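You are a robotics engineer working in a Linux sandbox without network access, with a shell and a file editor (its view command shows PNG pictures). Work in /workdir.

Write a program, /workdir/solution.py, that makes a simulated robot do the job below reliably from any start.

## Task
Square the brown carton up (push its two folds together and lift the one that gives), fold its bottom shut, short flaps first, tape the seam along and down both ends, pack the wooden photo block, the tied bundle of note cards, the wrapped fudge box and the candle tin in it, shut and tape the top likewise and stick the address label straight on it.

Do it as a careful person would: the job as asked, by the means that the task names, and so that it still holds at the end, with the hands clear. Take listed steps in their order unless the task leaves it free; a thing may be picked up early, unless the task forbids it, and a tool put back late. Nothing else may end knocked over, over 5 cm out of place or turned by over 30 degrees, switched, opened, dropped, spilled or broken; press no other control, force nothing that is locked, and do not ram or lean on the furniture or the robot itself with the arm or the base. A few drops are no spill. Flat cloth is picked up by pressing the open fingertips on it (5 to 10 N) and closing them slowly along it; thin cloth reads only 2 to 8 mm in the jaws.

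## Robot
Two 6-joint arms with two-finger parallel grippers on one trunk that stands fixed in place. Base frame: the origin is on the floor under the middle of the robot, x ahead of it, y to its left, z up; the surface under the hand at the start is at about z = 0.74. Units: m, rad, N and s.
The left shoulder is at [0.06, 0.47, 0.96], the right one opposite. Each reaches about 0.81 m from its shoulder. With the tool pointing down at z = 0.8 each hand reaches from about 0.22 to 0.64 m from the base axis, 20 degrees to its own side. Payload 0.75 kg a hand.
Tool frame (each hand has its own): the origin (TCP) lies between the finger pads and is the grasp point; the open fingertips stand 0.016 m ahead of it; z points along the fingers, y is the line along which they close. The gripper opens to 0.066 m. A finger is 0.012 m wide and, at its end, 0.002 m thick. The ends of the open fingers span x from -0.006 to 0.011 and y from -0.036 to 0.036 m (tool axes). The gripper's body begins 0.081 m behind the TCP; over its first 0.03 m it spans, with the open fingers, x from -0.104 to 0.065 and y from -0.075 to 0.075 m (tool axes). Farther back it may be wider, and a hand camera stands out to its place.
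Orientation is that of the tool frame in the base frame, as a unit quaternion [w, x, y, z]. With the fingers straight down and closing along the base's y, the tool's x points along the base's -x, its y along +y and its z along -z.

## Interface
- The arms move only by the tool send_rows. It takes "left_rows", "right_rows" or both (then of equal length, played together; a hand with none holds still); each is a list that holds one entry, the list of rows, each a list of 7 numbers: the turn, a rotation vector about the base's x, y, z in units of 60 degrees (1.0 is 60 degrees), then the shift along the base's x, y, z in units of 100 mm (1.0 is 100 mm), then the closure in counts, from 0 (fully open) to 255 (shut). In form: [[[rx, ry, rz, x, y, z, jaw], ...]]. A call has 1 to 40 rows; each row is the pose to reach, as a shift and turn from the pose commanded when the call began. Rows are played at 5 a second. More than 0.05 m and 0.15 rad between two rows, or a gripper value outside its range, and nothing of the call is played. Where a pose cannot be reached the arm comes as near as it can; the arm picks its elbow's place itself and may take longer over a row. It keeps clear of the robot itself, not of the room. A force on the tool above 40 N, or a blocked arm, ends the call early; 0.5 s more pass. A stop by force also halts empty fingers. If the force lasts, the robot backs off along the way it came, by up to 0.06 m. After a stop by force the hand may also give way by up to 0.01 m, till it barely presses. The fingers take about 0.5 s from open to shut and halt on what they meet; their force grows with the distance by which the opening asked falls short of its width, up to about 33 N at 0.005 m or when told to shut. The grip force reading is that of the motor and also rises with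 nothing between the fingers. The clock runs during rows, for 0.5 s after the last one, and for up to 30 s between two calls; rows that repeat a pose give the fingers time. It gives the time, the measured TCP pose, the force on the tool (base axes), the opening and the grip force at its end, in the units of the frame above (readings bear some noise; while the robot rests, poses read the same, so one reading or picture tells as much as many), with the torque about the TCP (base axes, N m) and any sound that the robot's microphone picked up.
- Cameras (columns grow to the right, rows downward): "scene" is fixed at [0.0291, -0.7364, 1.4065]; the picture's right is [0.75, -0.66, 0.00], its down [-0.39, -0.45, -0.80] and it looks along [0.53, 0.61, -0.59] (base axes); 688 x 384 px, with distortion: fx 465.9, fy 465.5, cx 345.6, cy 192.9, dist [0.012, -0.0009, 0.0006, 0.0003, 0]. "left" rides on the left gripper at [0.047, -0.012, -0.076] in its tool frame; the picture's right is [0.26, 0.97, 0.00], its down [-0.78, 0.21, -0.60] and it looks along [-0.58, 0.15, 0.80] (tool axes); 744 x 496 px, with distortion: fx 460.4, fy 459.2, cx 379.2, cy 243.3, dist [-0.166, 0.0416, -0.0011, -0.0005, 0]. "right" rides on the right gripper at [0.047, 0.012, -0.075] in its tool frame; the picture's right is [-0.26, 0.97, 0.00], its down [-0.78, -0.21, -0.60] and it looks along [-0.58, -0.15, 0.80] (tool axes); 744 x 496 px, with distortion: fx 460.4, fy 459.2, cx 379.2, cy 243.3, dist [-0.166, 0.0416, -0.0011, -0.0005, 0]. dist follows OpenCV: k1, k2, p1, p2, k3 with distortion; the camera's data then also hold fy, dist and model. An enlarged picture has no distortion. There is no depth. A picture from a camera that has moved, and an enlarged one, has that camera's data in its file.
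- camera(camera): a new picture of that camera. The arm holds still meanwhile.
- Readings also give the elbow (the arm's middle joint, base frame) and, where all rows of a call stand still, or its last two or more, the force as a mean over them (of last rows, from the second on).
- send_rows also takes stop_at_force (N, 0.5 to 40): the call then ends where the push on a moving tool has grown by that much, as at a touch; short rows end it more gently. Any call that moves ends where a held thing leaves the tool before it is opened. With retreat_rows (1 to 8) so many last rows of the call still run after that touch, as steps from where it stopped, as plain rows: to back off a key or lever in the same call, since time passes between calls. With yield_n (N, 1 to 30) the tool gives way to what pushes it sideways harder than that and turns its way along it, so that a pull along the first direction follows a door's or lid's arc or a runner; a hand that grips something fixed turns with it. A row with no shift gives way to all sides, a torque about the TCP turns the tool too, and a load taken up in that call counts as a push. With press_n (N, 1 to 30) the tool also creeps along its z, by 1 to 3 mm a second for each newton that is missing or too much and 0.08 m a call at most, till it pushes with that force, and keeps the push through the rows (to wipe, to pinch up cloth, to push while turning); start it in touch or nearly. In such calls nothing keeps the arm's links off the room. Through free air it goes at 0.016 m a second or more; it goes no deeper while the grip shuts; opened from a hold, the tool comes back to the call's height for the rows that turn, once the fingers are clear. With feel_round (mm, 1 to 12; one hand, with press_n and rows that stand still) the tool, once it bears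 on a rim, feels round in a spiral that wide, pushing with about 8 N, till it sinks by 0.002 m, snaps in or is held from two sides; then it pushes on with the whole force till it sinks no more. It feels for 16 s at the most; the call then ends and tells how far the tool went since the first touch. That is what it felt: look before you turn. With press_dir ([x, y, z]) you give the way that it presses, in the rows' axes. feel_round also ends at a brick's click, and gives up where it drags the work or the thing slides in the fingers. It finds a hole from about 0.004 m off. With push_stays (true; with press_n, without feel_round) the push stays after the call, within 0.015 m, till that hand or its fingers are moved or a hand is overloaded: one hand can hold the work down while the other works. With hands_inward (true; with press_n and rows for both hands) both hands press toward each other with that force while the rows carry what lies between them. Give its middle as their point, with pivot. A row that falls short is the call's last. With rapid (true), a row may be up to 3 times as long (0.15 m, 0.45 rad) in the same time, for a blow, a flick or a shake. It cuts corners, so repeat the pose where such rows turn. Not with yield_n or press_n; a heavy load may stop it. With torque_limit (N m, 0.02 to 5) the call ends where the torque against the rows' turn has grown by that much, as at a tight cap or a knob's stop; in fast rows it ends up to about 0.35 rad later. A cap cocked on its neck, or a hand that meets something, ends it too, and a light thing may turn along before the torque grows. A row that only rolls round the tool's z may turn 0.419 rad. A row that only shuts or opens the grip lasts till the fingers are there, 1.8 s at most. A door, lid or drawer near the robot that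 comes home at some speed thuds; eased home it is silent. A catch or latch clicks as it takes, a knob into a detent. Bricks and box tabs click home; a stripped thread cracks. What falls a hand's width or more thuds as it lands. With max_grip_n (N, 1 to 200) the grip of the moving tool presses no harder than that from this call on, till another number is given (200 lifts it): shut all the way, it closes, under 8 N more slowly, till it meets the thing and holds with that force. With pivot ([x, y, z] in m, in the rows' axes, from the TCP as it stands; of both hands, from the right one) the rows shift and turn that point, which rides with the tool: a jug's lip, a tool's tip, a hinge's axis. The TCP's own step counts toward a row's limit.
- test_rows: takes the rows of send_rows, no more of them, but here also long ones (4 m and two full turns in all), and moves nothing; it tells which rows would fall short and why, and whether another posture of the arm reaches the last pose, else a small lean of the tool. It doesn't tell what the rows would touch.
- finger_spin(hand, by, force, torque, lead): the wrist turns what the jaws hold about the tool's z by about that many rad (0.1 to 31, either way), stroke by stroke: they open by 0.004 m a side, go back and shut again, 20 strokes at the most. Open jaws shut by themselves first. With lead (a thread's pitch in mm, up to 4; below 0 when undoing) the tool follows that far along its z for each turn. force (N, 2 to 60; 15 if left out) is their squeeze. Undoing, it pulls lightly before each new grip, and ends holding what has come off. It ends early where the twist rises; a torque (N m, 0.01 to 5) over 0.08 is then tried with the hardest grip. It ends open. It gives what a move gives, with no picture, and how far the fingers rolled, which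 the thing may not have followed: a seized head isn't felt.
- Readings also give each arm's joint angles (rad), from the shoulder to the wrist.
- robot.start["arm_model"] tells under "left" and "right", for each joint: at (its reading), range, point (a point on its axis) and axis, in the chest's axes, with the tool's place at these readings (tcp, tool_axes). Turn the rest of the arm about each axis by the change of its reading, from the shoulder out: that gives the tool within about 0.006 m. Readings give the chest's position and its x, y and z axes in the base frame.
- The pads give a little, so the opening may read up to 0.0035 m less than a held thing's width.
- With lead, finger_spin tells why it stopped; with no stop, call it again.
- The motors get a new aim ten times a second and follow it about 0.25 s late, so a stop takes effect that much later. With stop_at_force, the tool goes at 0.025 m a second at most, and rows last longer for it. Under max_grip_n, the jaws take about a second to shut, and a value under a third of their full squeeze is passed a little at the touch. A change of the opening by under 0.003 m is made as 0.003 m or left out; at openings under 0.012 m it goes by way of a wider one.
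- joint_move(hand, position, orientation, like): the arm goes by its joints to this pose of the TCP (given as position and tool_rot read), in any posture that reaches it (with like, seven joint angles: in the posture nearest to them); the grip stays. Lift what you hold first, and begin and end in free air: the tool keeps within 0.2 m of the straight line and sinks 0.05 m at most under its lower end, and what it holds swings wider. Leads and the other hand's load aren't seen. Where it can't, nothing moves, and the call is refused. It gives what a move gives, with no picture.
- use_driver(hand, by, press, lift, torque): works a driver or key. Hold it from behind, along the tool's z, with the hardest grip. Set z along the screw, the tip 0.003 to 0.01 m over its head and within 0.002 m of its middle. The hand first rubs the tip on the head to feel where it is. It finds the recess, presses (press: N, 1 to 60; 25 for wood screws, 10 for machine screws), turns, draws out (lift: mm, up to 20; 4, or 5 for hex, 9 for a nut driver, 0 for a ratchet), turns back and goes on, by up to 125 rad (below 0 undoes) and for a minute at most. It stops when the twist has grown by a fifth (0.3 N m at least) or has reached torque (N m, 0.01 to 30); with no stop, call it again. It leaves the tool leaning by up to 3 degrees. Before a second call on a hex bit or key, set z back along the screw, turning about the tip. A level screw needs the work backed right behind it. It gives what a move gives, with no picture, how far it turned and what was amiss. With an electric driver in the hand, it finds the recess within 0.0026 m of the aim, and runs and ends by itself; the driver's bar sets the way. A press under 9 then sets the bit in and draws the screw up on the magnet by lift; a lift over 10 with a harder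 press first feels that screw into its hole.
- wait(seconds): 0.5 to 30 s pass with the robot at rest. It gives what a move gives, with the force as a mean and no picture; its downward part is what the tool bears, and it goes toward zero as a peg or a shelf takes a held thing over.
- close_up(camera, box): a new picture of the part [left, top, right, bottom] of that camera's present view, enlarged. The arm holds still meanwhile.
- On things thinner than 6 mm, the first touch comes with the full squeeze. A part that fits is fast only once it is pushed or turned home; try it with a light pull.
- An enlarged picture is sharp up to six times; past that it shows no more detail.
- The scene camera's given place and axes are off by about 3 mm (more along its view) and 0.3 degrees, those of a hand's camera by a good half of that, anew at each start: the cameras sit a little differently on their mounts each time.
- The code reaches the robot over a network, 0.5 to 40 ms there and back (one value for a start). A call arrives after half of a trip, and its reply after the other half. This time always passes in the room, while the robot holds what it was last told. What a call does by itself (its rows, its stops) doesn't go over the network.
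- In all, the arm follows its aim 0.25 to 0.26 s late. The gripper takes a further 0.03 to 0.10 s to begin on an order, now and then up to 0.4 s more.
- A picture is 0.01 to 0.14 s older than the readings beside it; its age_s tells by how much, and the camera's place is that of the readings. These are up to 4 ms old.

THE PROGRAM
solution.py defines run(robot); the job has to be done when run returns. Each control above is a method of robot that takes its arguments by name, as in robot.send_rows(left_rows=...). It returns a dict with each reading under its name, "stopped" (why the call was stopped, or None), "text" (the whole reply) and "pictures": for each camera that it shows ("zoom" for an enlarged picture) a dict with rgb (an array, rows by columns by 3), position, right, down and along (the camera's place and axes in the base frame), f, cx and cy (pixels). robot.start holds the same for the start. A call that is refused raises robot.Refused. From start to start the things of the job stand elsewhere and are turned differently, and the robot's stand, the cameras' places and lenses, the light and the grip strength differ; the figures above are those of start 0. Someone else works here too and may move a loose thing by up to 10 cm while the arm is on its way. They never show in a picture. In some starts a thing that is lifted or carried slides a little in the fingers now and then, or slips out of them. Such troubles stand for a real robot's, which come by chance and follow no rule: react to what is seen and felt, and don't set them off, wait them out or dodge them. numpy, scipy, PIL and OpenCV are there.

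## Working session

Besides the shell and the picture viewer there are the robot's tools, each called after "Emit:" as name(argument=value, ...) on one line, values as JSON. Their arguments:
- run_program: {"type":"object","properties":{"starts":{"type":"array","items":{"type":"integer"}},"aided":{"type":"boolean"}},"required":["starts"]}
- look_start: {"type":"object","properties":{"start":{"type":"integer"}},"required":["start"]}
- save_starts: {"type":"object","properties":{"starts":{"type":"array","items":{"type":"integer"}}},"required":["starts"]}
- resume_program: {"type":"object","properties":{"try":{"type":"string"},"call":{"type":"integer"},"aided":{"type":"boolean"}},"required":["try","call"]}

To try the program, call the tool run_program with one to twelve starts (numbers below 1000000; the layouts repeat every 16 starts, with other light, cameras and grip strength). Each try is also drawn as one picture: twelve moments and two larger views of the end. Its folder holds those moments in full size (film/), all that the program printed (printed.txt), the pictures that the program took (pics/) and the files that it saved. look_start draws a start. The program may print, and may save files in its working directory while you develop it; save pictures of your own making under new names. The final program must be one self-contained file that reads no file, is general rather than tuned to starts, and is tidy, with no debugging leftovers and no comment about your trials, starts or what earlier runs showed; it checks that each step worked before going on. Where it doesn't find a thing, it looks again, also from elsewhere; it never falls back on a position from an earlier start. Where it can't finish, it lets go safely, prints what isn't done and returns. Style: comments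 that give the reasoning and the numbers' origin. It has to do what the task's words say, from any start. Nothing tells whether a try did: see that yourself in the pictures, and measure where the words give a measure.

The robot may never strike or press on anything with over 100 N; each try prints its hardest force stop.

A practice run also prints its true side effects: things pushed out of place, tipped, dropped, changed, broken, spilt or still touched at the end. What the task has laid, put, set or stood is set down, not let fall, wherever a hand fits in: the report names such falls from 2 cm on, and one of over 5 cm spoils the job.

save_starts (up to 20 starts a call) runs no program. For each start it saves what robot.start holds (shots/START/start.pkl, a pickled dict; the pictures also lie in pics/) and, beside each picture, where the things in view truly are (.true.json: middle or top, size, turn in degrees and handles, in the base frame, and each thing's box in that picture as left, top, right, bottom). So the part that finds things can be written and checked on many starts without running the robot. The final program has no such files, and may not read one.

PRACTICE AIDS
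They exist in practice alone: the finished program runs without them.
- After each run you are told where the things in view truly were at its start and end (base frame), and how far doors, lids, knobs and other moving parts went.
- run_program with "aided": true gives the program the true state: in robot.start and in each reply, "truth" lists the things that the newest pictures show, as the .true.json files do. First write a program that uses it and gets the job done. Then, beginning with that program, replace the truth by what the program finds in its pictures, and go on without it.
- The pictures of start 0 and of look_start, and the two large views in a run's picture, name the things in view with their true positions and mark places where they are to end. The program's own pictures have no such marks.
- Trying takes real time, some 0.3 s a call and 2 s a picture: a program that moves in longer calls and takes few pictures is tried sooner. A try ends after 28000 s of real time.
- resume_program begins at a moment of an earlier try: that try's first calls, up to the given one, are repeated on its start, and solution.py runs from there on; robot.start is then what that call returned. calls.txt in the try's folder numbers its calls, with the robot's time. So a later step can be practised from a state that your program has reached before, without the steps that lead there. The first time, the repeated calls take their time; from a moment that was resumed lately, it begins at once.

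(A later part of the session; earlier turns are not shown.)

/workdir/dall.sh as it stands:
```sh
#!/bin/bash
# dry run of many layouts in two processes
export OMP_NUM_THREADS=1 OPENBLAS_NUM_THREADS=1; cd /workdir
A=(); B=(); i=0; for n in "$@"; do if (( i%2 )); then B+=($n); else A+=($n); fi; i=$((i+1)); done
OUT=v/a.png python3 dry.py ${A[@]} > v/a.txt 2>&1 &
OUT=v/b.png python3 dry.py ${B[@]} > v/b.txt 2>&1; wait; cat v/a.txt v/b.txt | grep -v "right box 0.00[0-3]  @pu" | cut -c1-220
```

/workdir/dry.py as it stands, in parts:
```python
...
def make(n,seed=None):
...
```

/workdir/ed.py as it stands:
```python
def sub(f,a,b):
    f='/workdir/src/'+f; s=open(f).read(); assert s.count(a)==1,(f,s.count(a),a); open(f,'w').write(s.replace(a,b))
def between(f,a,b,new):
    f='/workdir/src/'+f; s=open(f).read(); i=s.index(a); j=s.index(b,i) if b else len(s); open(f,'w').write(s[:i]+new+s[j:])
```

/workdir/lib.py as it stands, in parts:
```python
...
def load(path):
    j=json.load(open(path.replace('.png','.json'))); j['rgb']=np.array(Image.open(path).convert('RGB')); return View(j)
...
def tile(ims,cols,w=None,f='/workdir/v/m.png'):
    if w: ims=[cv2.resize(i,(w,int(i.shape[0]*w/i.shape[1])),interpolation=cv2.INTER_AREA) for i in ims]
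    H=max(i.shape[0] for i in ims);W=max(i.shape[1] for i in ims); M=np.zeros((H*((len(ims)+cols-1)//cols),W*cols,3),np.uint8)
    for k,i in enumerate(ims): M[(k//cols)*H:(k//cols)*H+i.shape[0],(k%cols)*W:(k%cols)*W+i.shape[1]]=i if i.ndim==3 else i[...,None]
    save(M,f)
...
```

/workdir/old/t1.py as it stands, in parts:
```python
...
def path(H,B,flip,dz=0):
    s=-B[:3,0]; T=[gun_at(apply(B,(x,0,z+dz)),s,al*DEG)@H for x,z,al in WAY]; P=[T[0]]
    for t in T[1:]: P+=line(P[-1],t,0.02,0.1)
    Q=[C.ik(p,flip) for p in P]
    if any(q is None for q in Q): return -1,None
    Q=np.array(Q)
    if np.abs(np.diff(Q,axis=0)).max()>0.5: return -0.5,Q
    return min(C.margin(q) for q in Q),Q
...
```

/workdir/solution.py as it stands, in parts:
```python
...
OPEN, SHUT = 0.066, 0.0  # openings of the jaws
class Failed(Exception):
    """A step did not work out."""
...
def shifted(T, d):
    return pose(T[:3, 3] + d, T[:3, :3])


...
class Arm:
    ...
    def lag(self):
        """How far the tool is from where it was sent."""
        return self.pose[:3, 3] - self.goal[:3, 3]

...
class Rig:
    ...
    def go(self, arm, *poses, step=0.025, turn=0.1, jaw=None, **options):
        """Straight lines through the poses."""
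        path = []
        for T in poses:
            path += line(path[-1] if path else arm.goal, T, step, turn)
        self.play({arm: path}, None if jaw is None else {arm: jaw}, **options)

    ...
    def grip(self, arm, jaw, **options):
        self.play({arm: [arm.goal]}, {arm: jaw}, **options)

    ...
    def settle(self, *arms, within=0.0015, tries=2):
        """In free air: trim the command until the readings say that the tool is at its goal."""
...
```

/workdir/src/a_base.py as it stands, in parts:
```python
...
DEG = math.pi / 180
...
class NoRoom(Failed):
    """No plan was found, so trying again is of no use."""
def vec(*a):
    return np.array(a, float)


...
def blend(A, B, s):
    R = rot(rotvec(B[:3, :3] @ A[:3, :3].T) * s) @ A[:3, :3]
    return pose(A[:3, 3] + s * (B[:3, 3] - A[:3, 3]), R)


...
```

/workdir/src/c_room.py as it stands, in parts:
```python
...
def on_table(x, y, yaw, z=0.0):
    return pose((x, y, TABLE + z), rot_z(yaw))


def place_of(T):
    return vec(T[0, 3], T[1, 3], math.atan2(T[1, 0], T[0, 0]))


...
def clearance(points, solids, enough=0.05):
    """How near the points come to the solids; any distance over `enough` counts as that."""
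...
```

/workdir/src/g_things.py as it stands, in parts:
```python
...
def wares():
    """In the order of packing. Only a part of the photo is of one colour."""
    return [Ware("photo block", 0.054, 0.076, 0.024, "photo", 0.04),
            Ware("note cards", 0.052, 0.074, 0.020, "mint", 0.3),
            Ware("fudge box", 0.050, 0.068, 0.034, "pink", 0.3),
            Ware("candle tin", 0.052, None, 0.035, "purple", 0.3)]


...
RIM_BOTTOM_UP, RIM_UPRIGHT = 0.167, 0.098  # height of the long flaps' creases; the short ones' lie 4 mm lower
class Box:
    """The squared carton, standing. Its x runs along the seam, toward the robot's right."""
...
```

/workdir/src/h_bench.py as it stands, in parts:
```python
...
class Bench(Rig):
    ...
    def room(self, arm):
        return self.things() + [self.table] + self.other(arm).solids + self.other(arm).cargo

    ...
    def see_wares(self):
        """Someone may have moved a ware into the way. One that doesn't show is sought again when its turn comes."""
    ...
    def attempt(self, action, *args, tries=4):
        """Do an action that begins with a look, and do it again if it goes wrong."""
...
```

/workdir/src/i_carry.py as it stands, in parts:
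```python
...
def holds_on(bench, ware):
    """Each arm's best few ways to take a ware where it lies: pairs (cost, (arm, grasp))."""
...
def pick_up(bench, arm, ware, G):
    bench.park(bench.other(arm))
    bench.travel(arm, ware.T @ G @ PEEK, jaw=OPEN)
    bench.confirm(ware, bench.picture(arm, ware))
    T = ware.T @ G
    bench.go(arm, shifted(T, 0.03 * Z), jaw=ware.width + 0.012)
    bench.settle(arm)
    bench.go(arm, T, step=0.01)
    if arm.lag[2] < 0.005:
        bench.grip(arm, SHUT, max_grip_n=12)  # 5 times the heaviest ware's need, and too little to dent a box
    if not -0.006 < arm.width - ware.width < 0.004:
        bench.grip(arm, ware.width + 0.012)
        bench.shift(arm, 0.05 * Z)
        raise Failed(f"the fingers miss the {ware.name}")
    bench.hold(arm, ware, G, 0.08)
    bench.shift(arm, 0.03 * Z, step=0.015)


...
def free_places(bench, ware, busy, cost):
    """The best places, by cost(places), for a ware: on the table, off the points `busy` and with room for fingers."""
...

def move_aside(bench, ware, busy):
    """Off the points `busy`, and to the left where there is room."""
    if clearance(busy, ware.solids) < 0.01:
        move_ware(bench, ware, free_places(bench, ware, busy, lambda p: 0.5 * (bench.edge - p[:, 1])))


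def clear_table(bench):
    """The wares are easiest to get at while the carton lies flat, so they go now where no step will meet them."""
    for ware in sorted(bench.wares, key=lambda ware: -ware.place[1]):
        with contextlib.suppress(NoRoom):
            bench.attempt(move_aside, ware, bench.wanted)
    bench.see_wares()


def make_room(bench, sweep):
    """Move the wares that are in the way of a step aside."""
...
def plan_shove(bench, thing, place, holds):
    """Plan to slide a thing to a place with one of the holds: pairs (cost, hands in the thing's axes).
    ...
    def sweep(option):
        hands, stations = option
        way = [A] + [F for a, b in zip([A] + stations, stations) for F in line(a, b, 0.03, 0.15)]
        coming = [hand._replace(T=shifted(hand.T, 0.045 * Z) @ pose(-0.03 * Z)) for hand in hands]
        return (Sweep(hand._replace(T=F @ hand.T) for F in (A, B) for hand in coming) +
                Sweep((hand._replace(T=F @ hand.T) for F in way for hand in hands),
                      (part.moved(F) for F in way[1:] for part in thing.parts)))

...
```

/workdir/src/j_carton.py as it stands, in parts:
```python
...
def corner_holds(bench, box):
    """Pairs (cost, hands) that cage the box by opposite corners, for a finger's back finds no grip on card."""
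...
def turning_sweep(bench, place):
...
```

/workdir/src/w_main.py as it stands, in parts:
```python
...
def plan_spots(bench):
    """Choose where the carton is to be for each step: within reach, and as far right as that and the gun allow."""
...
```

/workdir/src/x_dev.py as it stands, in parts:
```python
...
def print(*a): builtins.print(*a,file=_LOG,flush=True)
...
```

View /workdir/v/m.png

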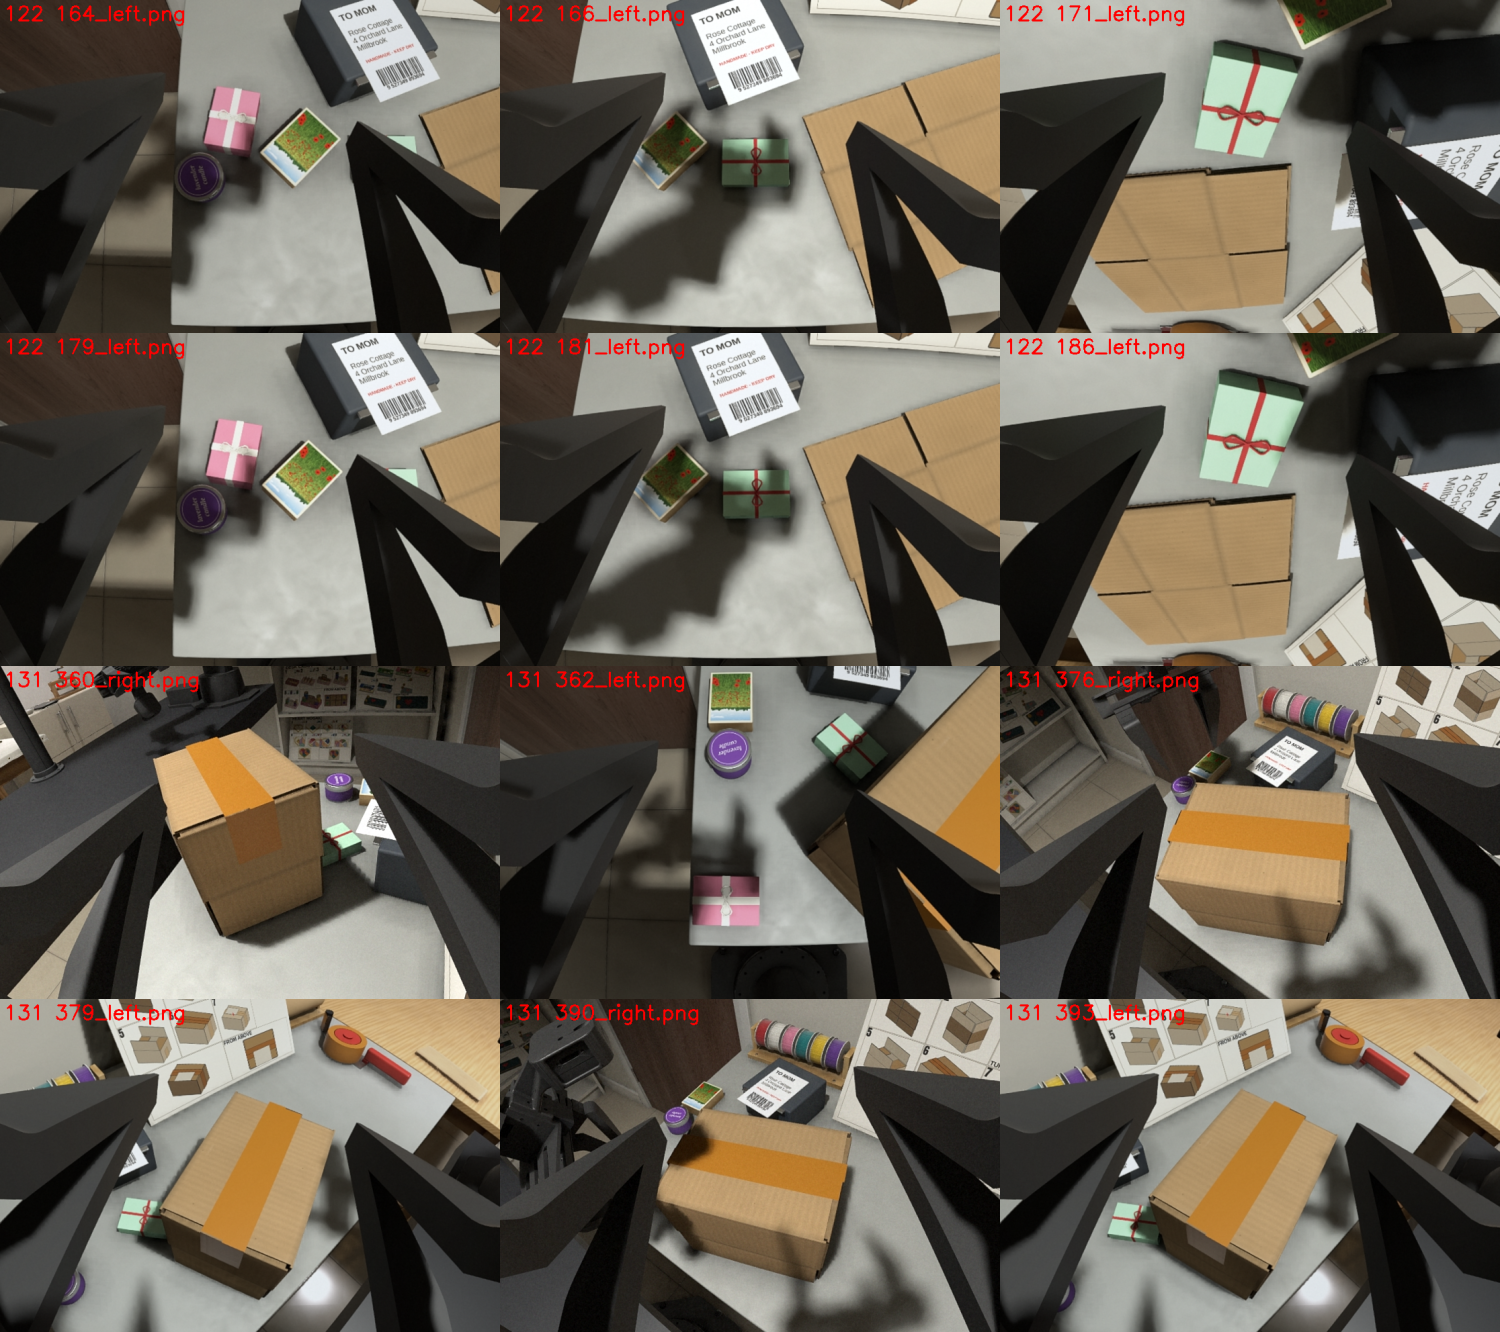

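```bash
cd /workdir && export OMP_NUM_THREADS=1; sed -n '/^def make_room/,/^def plan_stage/p' src/i_carry.py; sed -n '/^def corner_holds/,/^def caging_merit/p' src/j_carton.py; sed -n '/^def grasp_merit/,/^def pick_up/p' src/i_carry.py; tail -16 runs/107_start122/calls.txt | tr '\n' ';'; sed -n '/^def make/,$p' dry.py | tail -22; python3 - <<'EOF'
from lib import *
L=pickle.load(open('runs/105_start106/log.pkl','rb'))
for n,name,w,kw,arms,tr in L:
    if 112<n<158 and 'pick_up' in w and name!='camera':
        p,g,f,wd=arms[0]; print(n,w[:14],kw,np.round(g[:3,3],3),np.round((p-g)[:3,3]*1e3,1),f,wd)
EOF
grep -E "note cards" runs/105_start106/out.txt | sed -n 2,14p | cut -c1-130
```

```text
def make_room(bench, sweep):
    """Move the wares that are in the way of a step aside."""
    for _ in range(10):
        blocking = [ware for ware in bench.wares if ware.place is not None and clearance(sweep.low, ware.solids) < 0.01]
        if not blocking:
            return
        costs = {ware: min([cost for cost, _ in holds_on(bench, ware)], default=9) for ware in blocking}
        bench.attempt(move_aside, min(blocking, key=lambda ware: costs[ware] - 3 * ware.place[1]), sweep.low)
        bench.see_wares()
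    raise Failed("the wares stay in the way")


def plan_shove(bench, thing, place, holds):
    """Plan to slide a thing to a place with one of the holds: pairs (cost, hands in the thing's axes).

    Gives the hands and the stations on the way, and clears that way.
    """
    A, B = thing.T, on_table(*place)
    aside = [shifted(A, d) for d in (0.04 * Y, -0.04 * Y, -0.04 * X)] + [shifted(B, -0.1 * X)]
    vias = [[], [pose(B[:3, 3], A[:3, :3])], [pose(A[:3, 3], B[:3, :3])]] + [[via] for via in aside]

    def sweep(option):
        hands, stations = option
        way = [A] + [F for a, b in zip([A] + stations, stations) for F in line(a, b, 0.03, 0.15)]
        coming = [hand._replace(T=shifted(hand.T, 0.045 * Z) @ pose(-0.03 * Z)) for hand in hands]
        return (Sweep(hand._replace(T=F @ hand.T) for F in (A, B) for hand in coming) +
                Sweep((hand._replace(T=F @ hand.T) for F in way for hand in hands),
                      (part.moved(F) for F in way[1:] for part in thing.parts)))

    fixtures = bench.fixtures(thing) + bench.solids([bench.box] * (thing is not bench.box))
    fixtures = [solid.grown(-0.004) for solid in fixtures]  # the thing may lie right beside them at first
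    options = [(cost + 0.05 * len(via), (hands, via + [B])) for cost, hands in holds for via in vias]
    option = choose(options, lambda option: sweep(option).merit(fixtures, 0.015), f"moving the {thing.name}")
    make_room(bench, sweep(option))
    return option


def plan_stage(bench, thing, place, holds):
def corner_holds(bench, box):
    """Pairs (cost, hands) that cage the box by opposite corners, for a finger's back finds no grip on card."""
    return [(abs(60 - tilt) / 100 + (45 - abs(angle)) / 100,
             [Hand(arm, at_corner(box, side * heading(angle * DEG), tilt, camera), OPEN)
              for arm, side, camera in zip(bench.arms, (-1, 1), cameras)])
            for angle in (-45, -30, 30, 45) for tilt in (50, 60, 72)
            for cameras in itertools.product((-1, 1), repeat=2)]


def slide_box(bench, place):
    """Slide the shut box between both hands."""
    box = bench.box
    for _ in range(4):
        if is_at(box, place):
            return
        hands, stations = plan_stage(bench, box, place, corner_holds(bench, box))
        clamp(bench, hands, -unit(hands[1].T[:3, 2] * (X + Y)), 3)
        shove(bench, box, hands, stations)
        unclamp(bench)
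        bench.see_box()
    if not is_at(box, place):
        raise Failed("the box doesn't follow the hands")


def caging_merit(bench, box):
def grasp_merit(bench, arm, ware, T):
    """The fingers must keep off what is to stay in place, but may brush a loose neighbour."""
    sweep = Sweep(Hand(arm, P, ware.width + 0.012) for P in (T, shifted(T, 0.035 * Z), T @ PEEK))
    loose = bench.solids(t for t in bench.wares + [bench.flat] if t is not ware)
    merit = sweep.merit([solid.grown(0.003) for solid in bench.fixtures()] + bench.solids([bench.box]), 0.012)
    return merit if merit <= 0 else min(merit, (clearance(sweep.points, loose) + 0.003) / 0.01)


def holds_on(bench, ware):
    """Each arm's best few ways to take a ware where it lies: pairs (cost, (arm, grasp))."""
    holds = []
    for arm in bench.arms:
        rated = [(cost, grasp_merit(bench, arm, ware, ware.T @ G), G) for cost, G in grasps(ware)]
        usable = [(cost + 1 - merit, (arm, G)) for cost, merit, G in rated if merit > 0]
        holds += sorted(usable, key=lambda pair: pair[0])[:10]
    return holds


def pick_up(bench, arm, ware, G):
150 295.9 s send_rows;151 295.9 s camera;152 298.8 s send_rows;153 298.8 s camera;154 307.5 s send_rows;155 308.4 s send_rows;156 313.1 s send_rows;157 313.1 s camera;158 314.5 s send_rows;159 315.2 s send_rows;160 315.9 s send_rows;161 317.2 s send_rows;162 317.9 s send_rows;163 319.1 s send_rows;164 323.6 s send_rows;165 324.3 s send_rows;    return b
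def draw(b,title):
    im=np.full((220,400,3),255,np.uint8); S=340; px=lambda p:(int((0.43-p[1])*S),int((0.8-p[0])*S))
    cv2.rectangle(im,px((b.front,b.edge)),px((0.9,b.edge-1)),(200,200,200))
    for p in b.wanted[::2]: cv2.circle(im,px(p),0,(255,200,200))
    for t,col in [(w,(0,140,0)) for w in b.wares]+[(b.flat,(150,90,0)),(b.box,(150,90,0)),(b.gun,(255,0,0)),(b.label,(0,0,0))]:
        for q in b.solids([t]): cv2.polylines(im,[cv2.convexHull(np.array([px(p) for p in q.skin(0.01)]))],True,col,1,cv2.LINE_AA)
    cv2.putText(im,title,(5,15),0,0.5,(0,0,0)); return im
def one(n,seed=None,upto=99):
    b=make(n,seed); t0=time.time(); print('layout',n,flush=True); ims=[]
    try:
        for k,act in enumerate([a for _,acts in STEPS for a in acts][1:upto]):
            act(b)
            if act is plan_spots: print('   ',{k:np.round(np.multiply(v,(1,1,1/DEG,1/DEG)[:len(v)]),3).tolist() for k,v in b.spots.items()})
            if act in(clear_table,square_up,turn_over,open_up): ims.append(draw(b,f'{n} {act.__name__}'))
    except Failed as e: print('   FAILED',e,[f'{f.name}:{f.lineno}' for f in traceback.extract_tb(e.__traceback__)][1:]); ims.append(draw(b,f'{n} FAILED'))
    print(f'    calls {b.calls} rows {b.rows} pics {b.pics} picks {b.moves} cpu {time.time()-t0:.0f}',flush=True)
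    return (ims+[ims[-1]*0]*4)[:4]
if __name__=='__main__':
    ims=[]
    for a in sys.argv[1:]: ims+=one(int(a)%16,int(a) if int(a)>15 else None)
    tile(ims,4,f=os.environ.get('OUT','/workdir/v/m.png'))
116 pick_up<move_w {} [0.463 0.073 0.856] [-1.7  0.2 -3.5] [ 5.7 -5.7 -1.4] 0.0623
117 pick_up<move_w {} [0.463 0.073 0.856] [-1.3  0.9 -3.8] [ 3.5 -3.6 -1.4] 0.0659
119 pick_up<move_w {} [0.476 0.014 0.794] [-0.9 -0.1  1.9] [-6.5  8.3  1.2] 0.0659
120 settle<pick_up {} [0.476 0.014 0.794] [-0.4 -1.4  1.7] [-6.5  5.3  1.6] 0.0659
121 settle<pick_up {} [0.476 0.014 0.794] [-0.3 -0.5 -1.2] [-7.2  7.9  1.2] 0.0659
122 pick_up<move_w {} [0.476 0.014 0.764] [-6.6 -8.7  6.3] [-5.9  1.7  6.6] 0.0654
123 pick_up<move_w {} [0.476 0.014 0.764] [-6.6 -8.8  6.2] [-4.6  1.2  6.5] 0.0654
124 pick_up<move_w {} [0.476 0.014 0.814] [ 1.7 -1.8  1.5] [ 7.2 -7.5 -1.4] 0.0659
132 pick_up<move_w {} [0.46  0.072 0.856] [-2.8 -1.3  2.2] [-4.7  4.  -0.2] 0.0659
134 pick_up<move_w {} [0.473 0.014 0.794] [-1.1  0.1  2.1] [-5.3  7.2  0.8] 0.0659
135 settle<pick_up {} [0.473 0.014 0.794] [ 0.  -0.9  0.6] [-6.6  8.3  0.4] 0.0659
136 pick_up<move_w {} [0.473 0.014 0.764] [-4.9 -7.7  6. ] [-1.1 -0.7  4.4] 0.0657
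137 pick_up<move_w {} [0.473 0.014 0.764] [-4.9 -8.1  5.4] [-2.4 -0.8  4.5] 0.0657
138 pick_up<move_w {} [0.473 0.014 0.814] [-3.9 -3.9 -3.9] [ 0.6 -1.6 -2.8] 0.0659
146 pick_up<move_w {} [0.46  0.073 0.856] [-2.  -0.9  2.3] [-4.8  5.3  0.1] 0.0659
148 pick_up<move_w {} [0.473 0.014 0.794] [-1.1 -0.7  1.7] [-5.3  7.9  0. ] 0.0659
149 settle<pick_up {} [0.473 0.014 0.794] [-0.5 -1.2  1.1] [-6.3  7.8  0.6] 0.0659
150 settle<pick_up {} [0.473 0.014 0.794] [-0.2  0.  -0. ] [-7.5  7.5  1.4] 0.0659
151 pick_up<move_w {} [0.473 0.014 0.764] [-6.3 -1.8 -2.5] [-5.3  5.1  2.4] 0.0659
152 pick_up<move_w {'max_grip_n': 12} [0.473 0.014 0.764] [-5.7 -1.7 -3.1] [-7.5  7.5  3.5] 0.0528
153 pick_up<move_w {} [0.473 0.014 0.794] [-3.8 -3.1 -4.5] [ 1.5 -1.8 -3.9] 0.0528
[118]   saw note cards [0.478 0.012 0.38 ] sup 0.92 col 0.85 err [-1.4  4.5] 0.4 @confirm<pick_up<move_ware
[124] RETRY: the fingers miss the note cards
[127]   NOT note cards [ 0.476 -0.008  0.316] sup 0.45 col -0.00 err [ -0.7 -15.8] 0.3 @see_wares<clear_table<steps
[129]   saw note cards [0.475 0.012 1.108] sup 0.85 col 0.83 err [-1.8  4.1] 1.1 @see_wares<clear_table<steps
[133]   saw note cards [0.475 0.012 0.916] sup 0.92 col 0.85 err [-1.7  4.3] 0.9 @confirm<pick_up<move_ware
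[138] RETRY: the fingers miss the note cards
[141]   NOT note cards [ 0.476 -0.007  0.918] sup 0.44 col -0.00 err [ -0.5 -15. ] 0.9 @see_wares<clear_table<steps
[143]   saw note cards [0.475 0.013 0.898] sup 0.85 col 0.84 err [-1.9  4.5] 0.9 @see_wares<clear_table<steps
[147]   saw note cards [0.475 0.012 1.063] sup 0.92 col 0.83 err [-1.7  4.1] 1.1 @confirm<pick_up<move_ware
[152]   left holds note cards w=0.0528
[166]   saw note cards [ 0.61   0.193 45.844] sup 0.90 col 0.87 err [-3.3  5.1] 0.8 @see_wares<clear_table<steps
[182]   saw note cards [ 0.61   0.192 45.793] sup 0.91 col 0.86 err [-2.8  4.3] 0.8 @see_wares<open_carton<square_up
[233]   saw note cards [ 0.61   0.193 45.788] sup 0.91 col 0.70 err [-3.5  4.9] 0.8 @see_wares<bring_to_work<steps
```

```bash
cd /workdir && export OMP_NUM_THREADS=1; cat > /tmp/t.py <<'EOF'
import sys; sys.path.insert(0,'/workdir')
from dry import *
import lib
b=make(3); plan_spots(b); print({k:np.round(np.multiply(v,(1,1,1/DEG,1/DEG)[:len(v)]),3).tolist() for k,v in b.spots.items()})
print('cards to wanted',clearance(b.wanted,b.wares[1].solids),[w.name for w in b.wares], 'holds',len(holds_on(b,b.wares[1])))
for w,p in zip(b.wares,[(0.539,0.108,0),(0.475,-0.039,b.wares[1].place[2]/DEG),(0.293,0.109,90),(0.462,0.108,0)]): w.place=vec(p[0],p[1],p[2]*DEG)
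print('holds',len(holds_on(b,b.wares[1])), 'free',len(free_places(b,b.wares[1],b.wanted,lambda p:0*p[:,0])))
b.flat.place=None; b.box=Box(vec(0.377,-0.163,-72*DEG),RIM_BOTTOM_UP,(90,90,90,90)); b.box.taped=True
print('holds w box',len(holds_on(b,b.wares[1])), 'turn sweep clearance',clearance(turning_sweep(b,b.spots['turn']).low,b.wares[1].solids))
mr=lib.make_room
def mr2(bench,sw): print('   sweep clearance',[round(clearance(sw.low,w.solids),4) for w in bench.wares]); raise NoRoom('x')
lib.make_room=mr2
for share in (1,0.5):
    t=time.time()
    try: plan_shove(b,b.box,place_of(blend(b.box.T,on_table(*b.spots['turn']),share)),corner_holds(b,b.box))
    except NoRoom as e: print(share,e,time.time()-t)
EOF
timeout 100 python3 /tmp/t.py 2>&1 | tail -12
```

```text
{'gun': [0.656, -0.746, 0.0], 'flat': [0.372, -0.28, -90.0, -75.0], 'work': [0.36, -0.1, -50.0], 'turn': [0.375, -0.2, -90.0], 'pack': [0.39, -0.27, -50.0]}
cards to wanted 0.0063031050699033295 ['photo block', 'note cards', 'fudge box', 'candle tin'] holds 10
holds 10 free 20
holds w box 0 turn sweep clearance 0.015494196833795638
   sweep clearance [0.05, np.float64(0.0121), 0.05, 0.05]
1 x 0.028157711029052734
   sweep clearance [0.05, np.float64(0.0114), 0.05, 0.05]
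0.5 x 0.02358245849609375
```

```bash
cd /workdir && export OMP_NUM_THREADS=1 && python3 - <<'EOF'
from ed import *
f='i_carry.py'
sub(f,'''    T = ware.T @ G
    bench.go(arm, shifted(T, 0.03 * Z), jaw=ware.width + 0.012)
    bench.settle(arm)
    bench.go(arm, T, step=0.01)
    if arm.lag[2] < 0.005:
        bench.grip(arm, SHUT, max_grip_n=12)  # 5 times the heaviest ware's need, and too little to dent a box
''','''    T = ware.T @ G
    for _ in range(3):
        bench.go(arm, shifted(T, 0.03 * Z), jaw=ware.width + 0.012)
        bench.settle(arm)
        bench.go(arm, T, step=0.01)
        if arm.lag[2] < 0.005:
            bench.grip(arm, SHUT, max_grip_n=12)  # 5 times the heaviest ware's need, and too little to dent a box
            break
        # A stretched arm drifts sideways as it comes down, so that a finger lands on the ware. Aim off by as much.
        T = shifted(ware.T @ G, -0.8 * arm.lag * (X + Y))
''')
sub(f,'''def move_aside(bench, ware, busy):
    """Off the points `busy`, and to the left where there is room."""
    if clearance(busy, ware.solids) < 0.01:
''','''def move_aside(bench, ware, busy, margin=0.01):
    """Off the points `busy`, and to the left where there is room."""
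    if clearance(busy, ware.solids) < margin:
''')
sub(f,'''            bench.attempt(move_aside, ware, bench.wanted)
''','''            bench.attempt(move_aside, ware, bench.wanted, 0.016)  # the box may come to stand 0.012 m off its spots
''')
between(f,'def make_room','def plan_shove','''def make_room(bench, sweep):
    """Move the wares that are in the way of a step aside. One that no hand gets at may stay if it is only brushed."""
    wares = [ware for ware in bench.wares if ware.place is not None]
    for _ in range(10):
        blocking = [ware for ware in wares if ware.place is not None and clearance(sweep.low, ware.solids) < 0.01]
        if not blocking:
            return
        costs = {ware: min([cost for cost, _ in holds_on(bench, ware)], default=9) for ware in blocking}
        ware = min(blocking, key=lambda ware: costs[ware] - 3 * ware.place[1])
        try:
            bench.attempt(move_aside, ware, sweep.low)
        except NoRoom:
            if any(arm.thing is ware for arm in bench.arms) or clearance(sweep.low, ware.solids) < -0.004:
                raise
            wares.remove(ware)
        bench.see_wares()
    raise Failed("the wares stay in the way")


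''')
sub(f,'''    wares = [ware for ware in bench.wares if ware.place is not None]
    for _ in range(10):
        blocking = [ware for ware in wares if''','''    movable = list(bench.wares)
    for _ in range(10):
        blocking = [ware for ware in movable if''')
sub(f,'wares.remove(ware)','movable.remove(ware)')
EOF
awk 'length>120' src/[a-w]_*.py; grep -n "def hold" -A8 src/h_bench.py; grep -n "def clearance" -A10 src/c_room.py; cat src/[a-w]_*.py > solution.py && python3 -c "compile(open('solution.py').read(),'s','exec')" && mkdir -p old/src_108 && cp src/*.py old/src_108/; ./dall.sh 3 10 2>&1 | grep -E "layout|RETRY|Error|FAILED|calls" | cut -c1-200
```

```text
257:    def hold(self, arm, thing, grasp, load):
258-        """From now on the thing rides with the hand."""
259-        arm.carry(thing, grasp, load)
260-        arm.held_width, arm.taken_at, thing.place = arm.width, arm.goal, None
261-
262-    def check(self, reply):
263-        """Also watches the grips. What has slipped out is taken to lie under the hand, until it is seen again."""
264-        lost = []
265-        for arm in self.arms:
112:def clearance(points, solids, enough=0.05):
113-    """How near the points come to the solids; any distance over `enough` counts as that."""
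114-    low, high = points.min(0, initial=math.inf), points.max(0, initial=-math.inf)
115-    for solid in solids:
116-        size = np.abs(solid.T[:3, :3]) @ solid.half
117-        if np.maximum(low - solid.T[:3, 3] - size, solid.T[:3, 3] - size - high).max() < max(enough, 0):
118-            enough = min(enough, solid.distance(points).min())
119-    return enough
layout 3
    calls 586 rows 4402 pics 70 picks 13 cpu 74
layout 10
    calls 587 rows 4480 pics 70 picks 13 cpu 43
```

Emit:
run_program(starts=[132,137,138,147])

```text
start 132: the program ran to its end; ended at 2132 s after 833 calls; force stops 0; side effects: none; picture: runs/108_start132/film.png
truly, at the start (base frame, m): brown carton middle [0.428, -0.221, 0.742], turned -71.0 degrees; wooden photo block middle [0.412, 0.171, 0.752], turned -85.0 degrees; brown carton inside top [0.388, -0.234, 0.813], turned -71.0 degrees; tied bundle of note cards middle [0.368, -0.044, 0.75], turned 19.0 degrees; wrapped fudge box middle [0.339, 0.067, 0.757], turned -98.0 degrees; candle tin middle [0.306, 0.181, 0.757], turned 35.0 degrees; address label middle [0.572, 0.096, 0.815], turned -78.0 degrees; brown carton back bottom flap middle [0.393, -0.38, 0.751], turned to 0.0 degrees (shut 90.0, open 0.0); brown carton back wall middle [0.472, -0.353, 0.751], turned to 178.0 degrees (shut 90.0, open 0.0); brown carton front bottom flap middle [0.348, -0.247, 0.742], turned to 0.0 degrees (shut 90.0, open 0.0); brown carton right bottom flap middle [0.406, -0.407, 0.744], turned to -0.0 degrees (shut 90.0, open 0.0); brown carton left bottom flap middle [0.342, -0.218, 0.748], turned to 0.0 degrees (shut 90.0, open 0.0); brown carton right wall middle [0.482, -0.382, 0.744], turned to 2.0 degrees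 (shut 90.0, open 0.0); brown carton left wall middle [0.418, -0.192, 0.748], turned to 2.0 degrees (shut 90.0, open 0.0); brown carton back top flap middle [0.552, -0.326, 0.751], turned to 0.0 degrees (shut 90.0, open 0.0); brown carton right top flap middle [0.558, -0.356, 0.744], turned to -0.0 degrees (shut 90.0, open 0.0)
truly, at the end (base frame, m): brown carton middle [0.407, -0.212, 0.79], turned -92.0 degrees; address label middle [0.33, -0.208, 0.84], turned 178.0 degrees; brown carton right top flap middle [0.332, -0.276, 0.834], turned to 90.0 degrees (shut 90.0, open 0.0); brown carton right wall middle [0.331, -0.312, 0.79], turned to 89.2 degrees (shut 90.0, open 0.0); red tape gun middle [0.51, -0.605, 0.769], turned 4.0 degrees; brown carton back top flap middle [0.299, -0.209, 0.838], turned to 90.2 degrees (shut 90.0, open 0.0); cardboard base middle [0.374, -0.861, 0.745], turned 76.0 degrees; brown carton front top flap middle [0.371, -0.211, 0.838], turned to 90.3 degrees (shut 90.0, open 0.0)
truly, parts that move: brown carton back bottom flap turns from 90 (shut) to 0 (open) degrees: 0 at the start, 0 to 90.3 on the way, 90 at the end; brown carton back wall turns from 90 (shut) to 0 (open) degrees: 178 at the start, 46.8 to 178 on the way, 90.8 at the end; brown carton front bottom flap turns from 90 (shut) to 0 (open) degrees: 0 at the start, 0 to 90.3 on the way, 90 at the end; brown carton right bottom flap turns from 90 (shut) to 0 (open) degrees: -0 at the start, -1.5 to 148.9 on the way, 89.7 at the end; brown carton left bottom flap turns from 90 (shut) to 0 (open) degrees: 0 at the start, 0 to 148.4 on the way, 89.7 at the end; brown carton right wall turns from 90 (shut) to 0 (open) degrees: 2 at the start, 2 to 133.2 on the way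, 89.2 at the end; brown carton left wall turns from 90 (shut) to 0 (open) degrees: 2 at the start, 2 to 133.2 on the way, 89.2 at the end; brown carton back top flap turns from 90 (shut) to 0 (open) degrees: 0 at the start, -104.2 to 90.3 on the way, 90.2 at the end
Trying again, as the note cards keeps moving.
Trying again, as the flat carton doesn't follow the fingers.

start 137: the program ran to its end; ended at 2069 s after 855 calls; force stops 0; side effects: none; picture: runs/108_start137/film.png
truly, at the start (base frame, m): brown carton middle [0.45, -0.099, 0.742], turned -90.0 degrees; wooden photo block middle [0.352, 0.093, 0.752], turned -87.0 degrees; brown carton inside top [0.408, -0.099, 0.813], turned -90.0 degrees; tied bundle of note cards middle [0.443, 0.129, 0.75], turned 171.0 degrees; wrapped fudge box middle [0.34, 0.181, 0.757], turned 23.0 degrees; candle tin middle [0.315, 0.275, 0.757], turned 67.0 degrees; address label middle [0.598, 0.122, 0.815], turned -73.0 degrees; brown carton front bottom flap middle [0.366, -0.099, 0.742], turned to 0.0 degrees (shut 90.0, open 0.0); brown carton left bottom flap middle [0.37, -0.069, 0.748], turned to 0.0 degrees (shut 90.0, open 0.0); brown carton back bottom flap middle [0.367, -0.239, 0.751], turned to 0.0 degrees (shut 90.0, open 0.0); brown carton left wall middle [0.45, -0.068, 0.748], turned to 2.0 degrees (shut 90.0, open 0.0); brown carton right bottom flap middle [0.371, -0.269, 0.744], turned to -0.0 degrees (shut 90.0, open 0.0); brown carton back wall middle [0.451, -0.238, 0.751], turned to 178.0 degrees (shut 90.0, open 0.0); brown carton right wall middle [0.451, -0.269, 0.744], turned to 2.0 degrees (shut 90.0, open 0.0); brown carton left top flap middle [0.53,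 -0.068, 0.748], turned to 0.0 degrees (shut 90.0, open 0.0); brown carton front top flap middle [0.534, -0.098, 0.742], turned to 0.0 degrees (shut 90.0, open 0.0)
truly, at the end (base frame, m): brown carton middle [0.402, -0.178, 0.79], turned -89.0 degrees; address label middle [0.333, -0.181, 0.84], turned -179.0 degrees; red tape gun middle [0.448, -0.444, 0.769], turned 16.0 degrees; brown carton right wall middle [0.331, -0.281, 0.79], turned to 89.7 degrees (shut 90.0, open 0.0); brown carton right top flap middle [0.331, -0.246, 0.834], turned to 90.1 degrees (shut 90.0, open 0.0); cardboard base middle [0.509, -0.775, 0.745], turned 112.0 degrees
truly, parts that move: brown carton front bottom flap turns from 90 (shut) to 0 (open) degrees: 0 at the start, 0 to 90.4 on the way, 90 at the end; brown carton left bottom flap turns from 90 (shut) to 0 (open) degrees: 0 at the start, 0 to 148.6 on the way, 89.7 at the end; brown carton back bottom flap turns from 90 (shut) to 0 (open) degrees: 0 at the start, 0 to 90.4 on the way, 90 at the end; brown carton left wall turns from 90 (shut) to 0 (open) degrees: 2 at the start, 2 to 132.3 on the way, 89.7 at the end; brown carton right bottom flap turns from 90 (shut) to 0 (open) degrees: -0 at the start, -0.9 to 148.8 on the way, 89.7 at the end; brown carton back wall turns from 90 (shut) to 0 (open) degrees: 178 at the start, 47.7 to 178 on the way, 90.3 at the end; brown carton right wall turns from 90 (shut) to 0 (open) degrees: 2 at the start, 2 to 94.5 on the way, 89.7 at the end; brown carton left top flap turns from 90 (shut) to 0 (open) degrees: 0 at the start, 0 to 148.8 on the way, 90 at the end

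start 138: the program ran to its end; ended at 2120 s after 871 calls; force stops 0; side effects: none; picture: runs/108_start138/film.png
truly, at the start (base frame, m): brown carton middle [0.454, -0.179, 0.742], turned -71.0 degrees; wooden photo block middle [0.366, 0.084, 0.752], turned -50.0 degrees; brown carton inside top [0.414, -0.192, 0.813], turned -71.0 degrees; tied bundle of note cards middle [0.479, 0.007, 0.75], turned 180.0 degrees; wrapped fudge box middle [0.521, 0.182, 0.757], turned -101.0 degrees; candle tin middle [0.409, 0.186, 0.757], turned -26.0 degrees; address label middle [0.589, 0.02, 0.815], turned -68.0 degrees; brown carton left bottom flap middle [0.369, -0.176, 0.748], turned to 0.0 degrees (shut 90.0, open 0.0); brown carton front bottom flap middle [0.375, -0.205, 0.742], turned to 0.0 degrees (shut 90.0, open 0.0); brown carton left wall middle [0.445, -0.15, 0.748], turned to 2.0 degrees (shut 90.0, open 0.0); brown carton back bottom flap middle [0.419, -0.338, 0.751], turned to 0.0 degrees (shut 90.0, open 0.0); brown carton back wall middle [0.499, -0.311, 0.751], turned to 178.0 degrees (shut 90.0, open 0.0); brown carton left top flap middle [0.52, -0.125, 0.748], turned to 0.0 degrees (shut 90.0, open 0.0); brown carton front top flap middle [0.534, -0.152, 0.742], turned to 0.0 degrees (shut 90.0, open 0.0); label feeder middle [0.613, 0.03, 0.777], turned -68.0 degrees; brown carton back top flap middle [0.578, -0.285, 0.751], turned to 0.0 degrees (shut 90.0, open 0.0)
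truly, at the end (base frame, m): brown carton middle [0.435, -0.215, 0.79], turned -51.0 degrees; tied bundle of note cards middle [0.43, -0.314, 0.757], turned 131.0 degrees; wrapped fudge box middle [0.402, -0.243, 0.76], turned 129.0 degrees; address label middle [0.381, -0.262, 0.84], turned -142.0 degrees; brown carton back top flap middle [0.353, -0.285, 0.838], turned to 90.2 degrees (shut 90.0, open 0.0); brown carton right top flap middle [0.422, -0.313, 0.834], turned to 90.0 degrees (shut 90.0, open 0.0); brown carton back wall middle [0.326, -0.308, 0.79], turned to 91.1 degrees (shut 90.0, open 0.0); red tape gun middle [0.5, -0.584, 0.769], turned 9.0 degrees; brown carton right wall middle [0.445, -0.34, 0.79], turned to 88.9 degrees (shut 90.0, open 0.0); brown carton front top flap middle [0.407, -0.237, 0.838], turned to 90.3 degrees (shut 90.0, open 0.0); brown carton left top flap middle [0.339, -0.21, 0.834], turned to 90.0 degrees (shut 90.0, open 0.0)
truly, parts that move: brown carton left bottom flap turns from 90 (shut) to 0 (open) degrees: 0 at the start, 0 to 148.3 on the way, 89.7 at the end; brown carton front bottom flap turns from 90 (shut) to 0 (open) degrees: 0 at the start, 0 to 90.4 on the way, 90 at the end; brown carton left wall turns from 90 (shut) to 0 (open) degrees: 2 at the start, 2 to 134.1 on the way, 88.9 at the end; brown carton back bottom flap turns from 90 (shut) to 0 (open) degrees: 0 at the start, 0 to 90.3 on the way, 90 at the end; brown carton back wall turns from 90 (shut) to 0 (open) degrees: 178 at the start, 45.9 to 178 on the way, 91.1 at the end; brown carton left top flap turns from 90 (shut) to 0 (open) degrees: 0 at the start, -0.2 to 148.3 on the way, 90 at the end; brown carton front top flap turns from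 90 (shut) to 0 (open) degrees: 0 at the start, -105.7 to 90.3 on the way, 90.3 at the end; brown carton back top flap turns from 90 (shut) to 0 (open) degrees: 0 at the start, -105.3 to 90.4 on the way, 90.2 at the end
Trying again, as the flat carton keeps moving.
Trying again, as the flat carton keeps moving.

start 147: the program ran to its end; ended at 815 s after 206 calls; force stops 0; side effects: none; picture: runs/108_start147/film.png
truly, at the start (base frame, m): brown carton middle [0.33, -0.244, 0.742], turned -85.0 degrees; wooden photo block middle [0.36, -0.028, 0.752], turned -15.0 degrees; brown carton inside top [0.288, -0.248, 0.813], turned -85.0 degrees; tied bundle of note cards middle [0.475, -0.039, 0.75], turned -48.0 degrees; wrapped fudge box middle [0.324, 0.067, 0.757], turned 96.0 degrees; candle tin middle [0.424, 0.082, 0.757], turned 16.0 degrees; address label middle [0.578, -0.054, 0.815], turned -99.0 degrees; brown carton back top flap middle [0.425, -0.377, 0.751], turned to 0.0 degrees (shut 90.0, open 0.0); brown carton back wall middle [0.342, -0.384, 0.751], turned to 178.0 degrees (shut 90.0, open 0.0); brown carton right top flap middle [0.424, -0.407, 0.744], turned to -0.0 degrees (shut 90.0, open 0.0); brown carton right wall middle [0.344, -0.414, 0.744], turned to 2.0 degrees (shut 90.0, open 0.0); brown carton front top flap middle [0.413, -0.237, 0.742], turned to 0.0 degrees (shut 90.0, open 0.0); brown carton left top flap middle [0.407, -0.208, 0.748], turned to 0.0 degrees (shut 90.0, open 0.0); brown carton left wall middle [0.327, -0.214, 0.748], turned to 2.0 degrees (shut 90.0, open 0.0); brown carton back bottom flap middle [0.258, -0.391, 0.751], turned to 0.0 degrees (shut 90.0, open 0.0); brown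 carton right bottom flap middle [0.265, -0.421, 0.744], turned to -0.0 degrees (shut 90.0, open 0.0)
truly, at the end (base frame, m): brown carton middle [0.33, -0.244, 0.742], turned -85.0 degrees; wooden photo block middle [0.36, -0.028, 0.752], turned -15.0 degrees; brown carton inside top [0.288, -0.248, 0.813], turned -85.0 degrees; tied bundle of note cards middle [0.475, -0.039, 0.75], turned -48.0 degrees; wrapped fudge box middle [0.324, 0.067, 0.757], turned 96.0 degrees; candle tin middle [0.493, 0.1, 0.757], turned 18.0 degrees; address label middle [0.578, -0.054, 0.815], turned -99.0 degrees; brown carton right bottom flap middle [0.265, -0.421, 0.744], turned to -0.0 degrees (shut 90.0, open 0.0); brown carton back bottom flap middle [0.258, -0.391, 0.751], turned to 0.0 degrees (shut 90.0, open 0.0); brown carton right wall middle [0.344, -0.414, 0.744], turned to 2.0 degrees (shut 90.0, open 0.0); brown carton back wall middle [0.342, -0.384, 0.751], turned to 178.0 degrees (shut 90.0, open 0.0); brown carton right top flap middle [0.424, -0.407, 0.744], turned to -0.0 degrees (shut 90.0, open 0.0); brown carton back top flap middle [0.425, -0.377, 0.751], turned to 0.0 degrees (shut 90.0, open 0.0); red tape gun middle [0.511, -0.699, 0.769], turned 0.0 degrees
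truly, parts that move: brown carton back top flap turns from 90 (shut) to 0 (open) degrees: 0 at the start, 0 to 0 on the way, 0 at the end; brown carton back wall turns from 90 (shut) to 0 (open) degrees: 178 at the start, 178 to 178 on the way, 178 at the end; brown carton right top flap turns from 90 (shut) to 0 (open) degrees: -0 at the start, -0 to -0 on the way, -0 at the end; brown carton right wall turns from 90 (shut) to 0 (open) degrees: 2 at the start, 2 to 2 on the way, 2 at the end; brown carton front top flap turns from 90 (shut) to 0 (open) degrees: 0 at the start, 0 to 0 on the way, 0 at the end; brown carton left top flap turns from 90 (shut) to 0 (open) degrees: 0 at the start, 0 to 0 on the way, 0 at the end; brown carton left wall turns from 90 (shut) to 0 (open) degrees: 2 at the start, 2 to 2 on the way, 2 at the end; brown carton back bottom flap turns from 90 (shut) to 0 (open) degrees: 0 at the start, 0 to 0 on the way, 0 at the end
Trying again, as the candle tin keeps moving.
Trying again, as the fingers miss the fudge box.
Trying again, as the fingers miss the fudge box.
Trying again, as the fingers miss the fudge box.
Stopped, as the fingers miss the fudge box. Not done: squaring the carton, folding its bottom shut, taping the bottom, packing, shutting the top, taping the top, sticking the label on, tidying up.
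```

```bash
cd /workdir; export OMP_NUM_THREADS=1; tail -52 runs/108_start147/calls.txt | awk '{printf "%s %s %s;", $1,$2,substr($4,1,4)}'; echo; sed -n '/^def grasps/,/^def grasp_merit/p' src/i_carry.py; python3 - <<'EOF'
from lib import *
fs=sorted(glob.glob('runs/108_start147/pics/*.png'),key=lambda f:int(os.path.basename(f).split('_')[0]))
tile([cv2.putText(np.array(Image.open(f).convert('RGB')),os.path.basename(f),(5,30),0,1.0,(255,0,0),2) for f in fs[-6:]],3,500)
for r in sorted(glob.glob('runs/10[35]_start*')):
    n=int(r.split('start')[1])
    if n%16!=3: continue
    print(r)
    for n,name,w,kw,arms,tr in pickle.load(open(r+'/log.pkl','rb')):
        if n<130 and 'pick_up' in w and name!='camera':
            p,g,f,wd=arms[0]; print(n,w[:7],kw,np.round(g[:3,3],3),np.round((p-g)[:3,3]*1e3,1),f,wd)
EOF
```

```text
155 571.3 send;156 571.4 came;157 590.9 send;158 596.7 send;159 603.0 send;160 603.1 came;161 610.4 send;162 610.4 came;163 619.9 send;164 625.3 send;165 626.0 send;166 627.4 send;167 628.1 send;168 629.0 send;169 630.3 send;170 634.9 send;171 636.0 send;172 637.2 send;173 639.8 send;174 640.9 send;175 641.0 came;176 643.3 send;177 643.3 came;178 647.4 send;179 647.4 came;180 649.1 send;181 649.2 came;182 657.1 send;183 657.1 came;184 671.8 send;185 671.8 came;186 697.1 send;187 699.7 send;188 699.7 came;189 727.0 send;190 727.0 came;191 764.4 send;192 770.2 send;193 776.4 send;194 776.5 came;195 783.9 send;196 783.9 came;197 793.6 send;198 799.1 send;199 799.8 send;200 801.2 send;201 802.5 send;202 806.9 send;203 808.0 send;204 809.2 send;205 814.3 send;206 815.1 send;
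def grasps(ware):
    """Pairs (cost, tool pose in the ware's axes) for taking it across its narrow side, by its upper part."""
    return [(abs(lean) / 100 + abs(side) / 25, at_tip(Z * ware.grip_level, R))
            for turn in range(0, 360, 30 if ware.round else 180) for lean in range(-24, 25, 8) for side in (-7, 0, 7)
            for R in [rot_z(turn * DEG) @ aim(-Z, X) @ rot_y(lean * DEG) @ rot_x(side * DEG)]]


def grasp_merit(bench, arm, ware, T):
runs/103_start99
82 pick_up {} [0.423 0.131 0.877] [0.1 1.6 1.9] [-4.6  4.3  0. ] 0.0658
84 pick_up {} [0.425 0.083 0.807] [1.8 1.1 2.5] [-5.   4.8  1. ] 0.0658
85 settle< {} [0.425 0.083 0.807] [ 0.7 -1.6  1.8] [-3.8  4.6  1.6] 0.0658
86 settle< {} [0.425 0.083 0.807] [-0.5  0.6 -1.8] [ 1.7 -1.8  1.1] 0.0658
87 pick_up {} [0.425 0.083 0.777] [-0.9  0.  -1.1] [1.3 0.  1.8] 0.0658
88 pick_up {'max_grip_n': 12} [0.425 0.083 0.777] [-1.5  0.4 -3.2] [ 1.5 -1.   4. ] 0.051
89 pick_up {} [0.425 0.083 0.807] [-0.8 -1.6 -2. ] [ 1.5 -0.4 -3.5] 0.051
98 pick_up {} [0.369 0.072 0.876] [-0.5 -0.2 -3.1] [ 4.6 -5.6 -1.1] 0.06
99 pick_up {} [0.369 0.072 0.876] [-1.2  0.3 -2.4] [ 4.3 -5.8 -1.3] 0.0661
101 pick_up {} [0.323 0.068 0.806] [-1.7  0.   0.7] [ 2.  -1.6  1.7] 0.0621
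102 settle< {} [0.323 0.068 0.806] [-1.3  0.  -2.1] [-3.1  4.7  1.4] 0.0621
103 settle< {} [0.323 0.068 0.806] [ 0.3 -0.7 -0.1] [-1.2  1.1 -2.4] 0.0621
104 pick_up {} [0.323 0.068 0.776] [ 0.1  0.6 -1.2] [-0.7  1.9  2.7] 0.0621
105 pick_up {'max_grip_n': 12} [0.323 0.068 0.776] [ 0.1  0.5 -2.3] [ 0.1 -0.9  4.4] 0.0496
106 pick_up {} [0.323 0.068 0.806] [ 0.5  0.7 -2.2] [-1.2 -0.5 -4.5] 0.0496
114 pick_up {} [0.381 0.048 0.851] [ 0.1  0.1 -0.2] [-4.2  4.1 -0.3] 0.0577
115 pick_up {} [0.381 0.048 0.851] [ 0.1  0.  -0.1] [-0.2  0.1  0.5] 0.0658
117 pick_up {} [ 0.362 -0.021  0.797] [-2.3 -0.9  2.7] [-5.2  5.8  0.2] 0.0658
118 settle< {} [ 0.362 -0.021  0.797] [-1.3 -1.8  0.6] [-5.2  6.1  0.6] 0.0658
119 settle< {} [ 0.362 -0.021  0.797] [ 0.2  2.  -2.5] [-2.6  3.8  1. ] 0.0658
120 pick_up {} [ 0.362 -0.021  0.767] [ 1.9  1.1 -0.9] [ 1.4 -1.1  0.9] 0.0658
121 pick_up {'max_grip_n': 12} [ 0.362 -0.021  0.767] [ 1.8  1.3 -2.2] [ 0.2 -0.6  3.2] 0.0534
122 pick_up {} [ 0.362 -0.021  0.797] [ 2.4  1.5 -3.7] [-1.   0.7 -3.5] 0.0534
```

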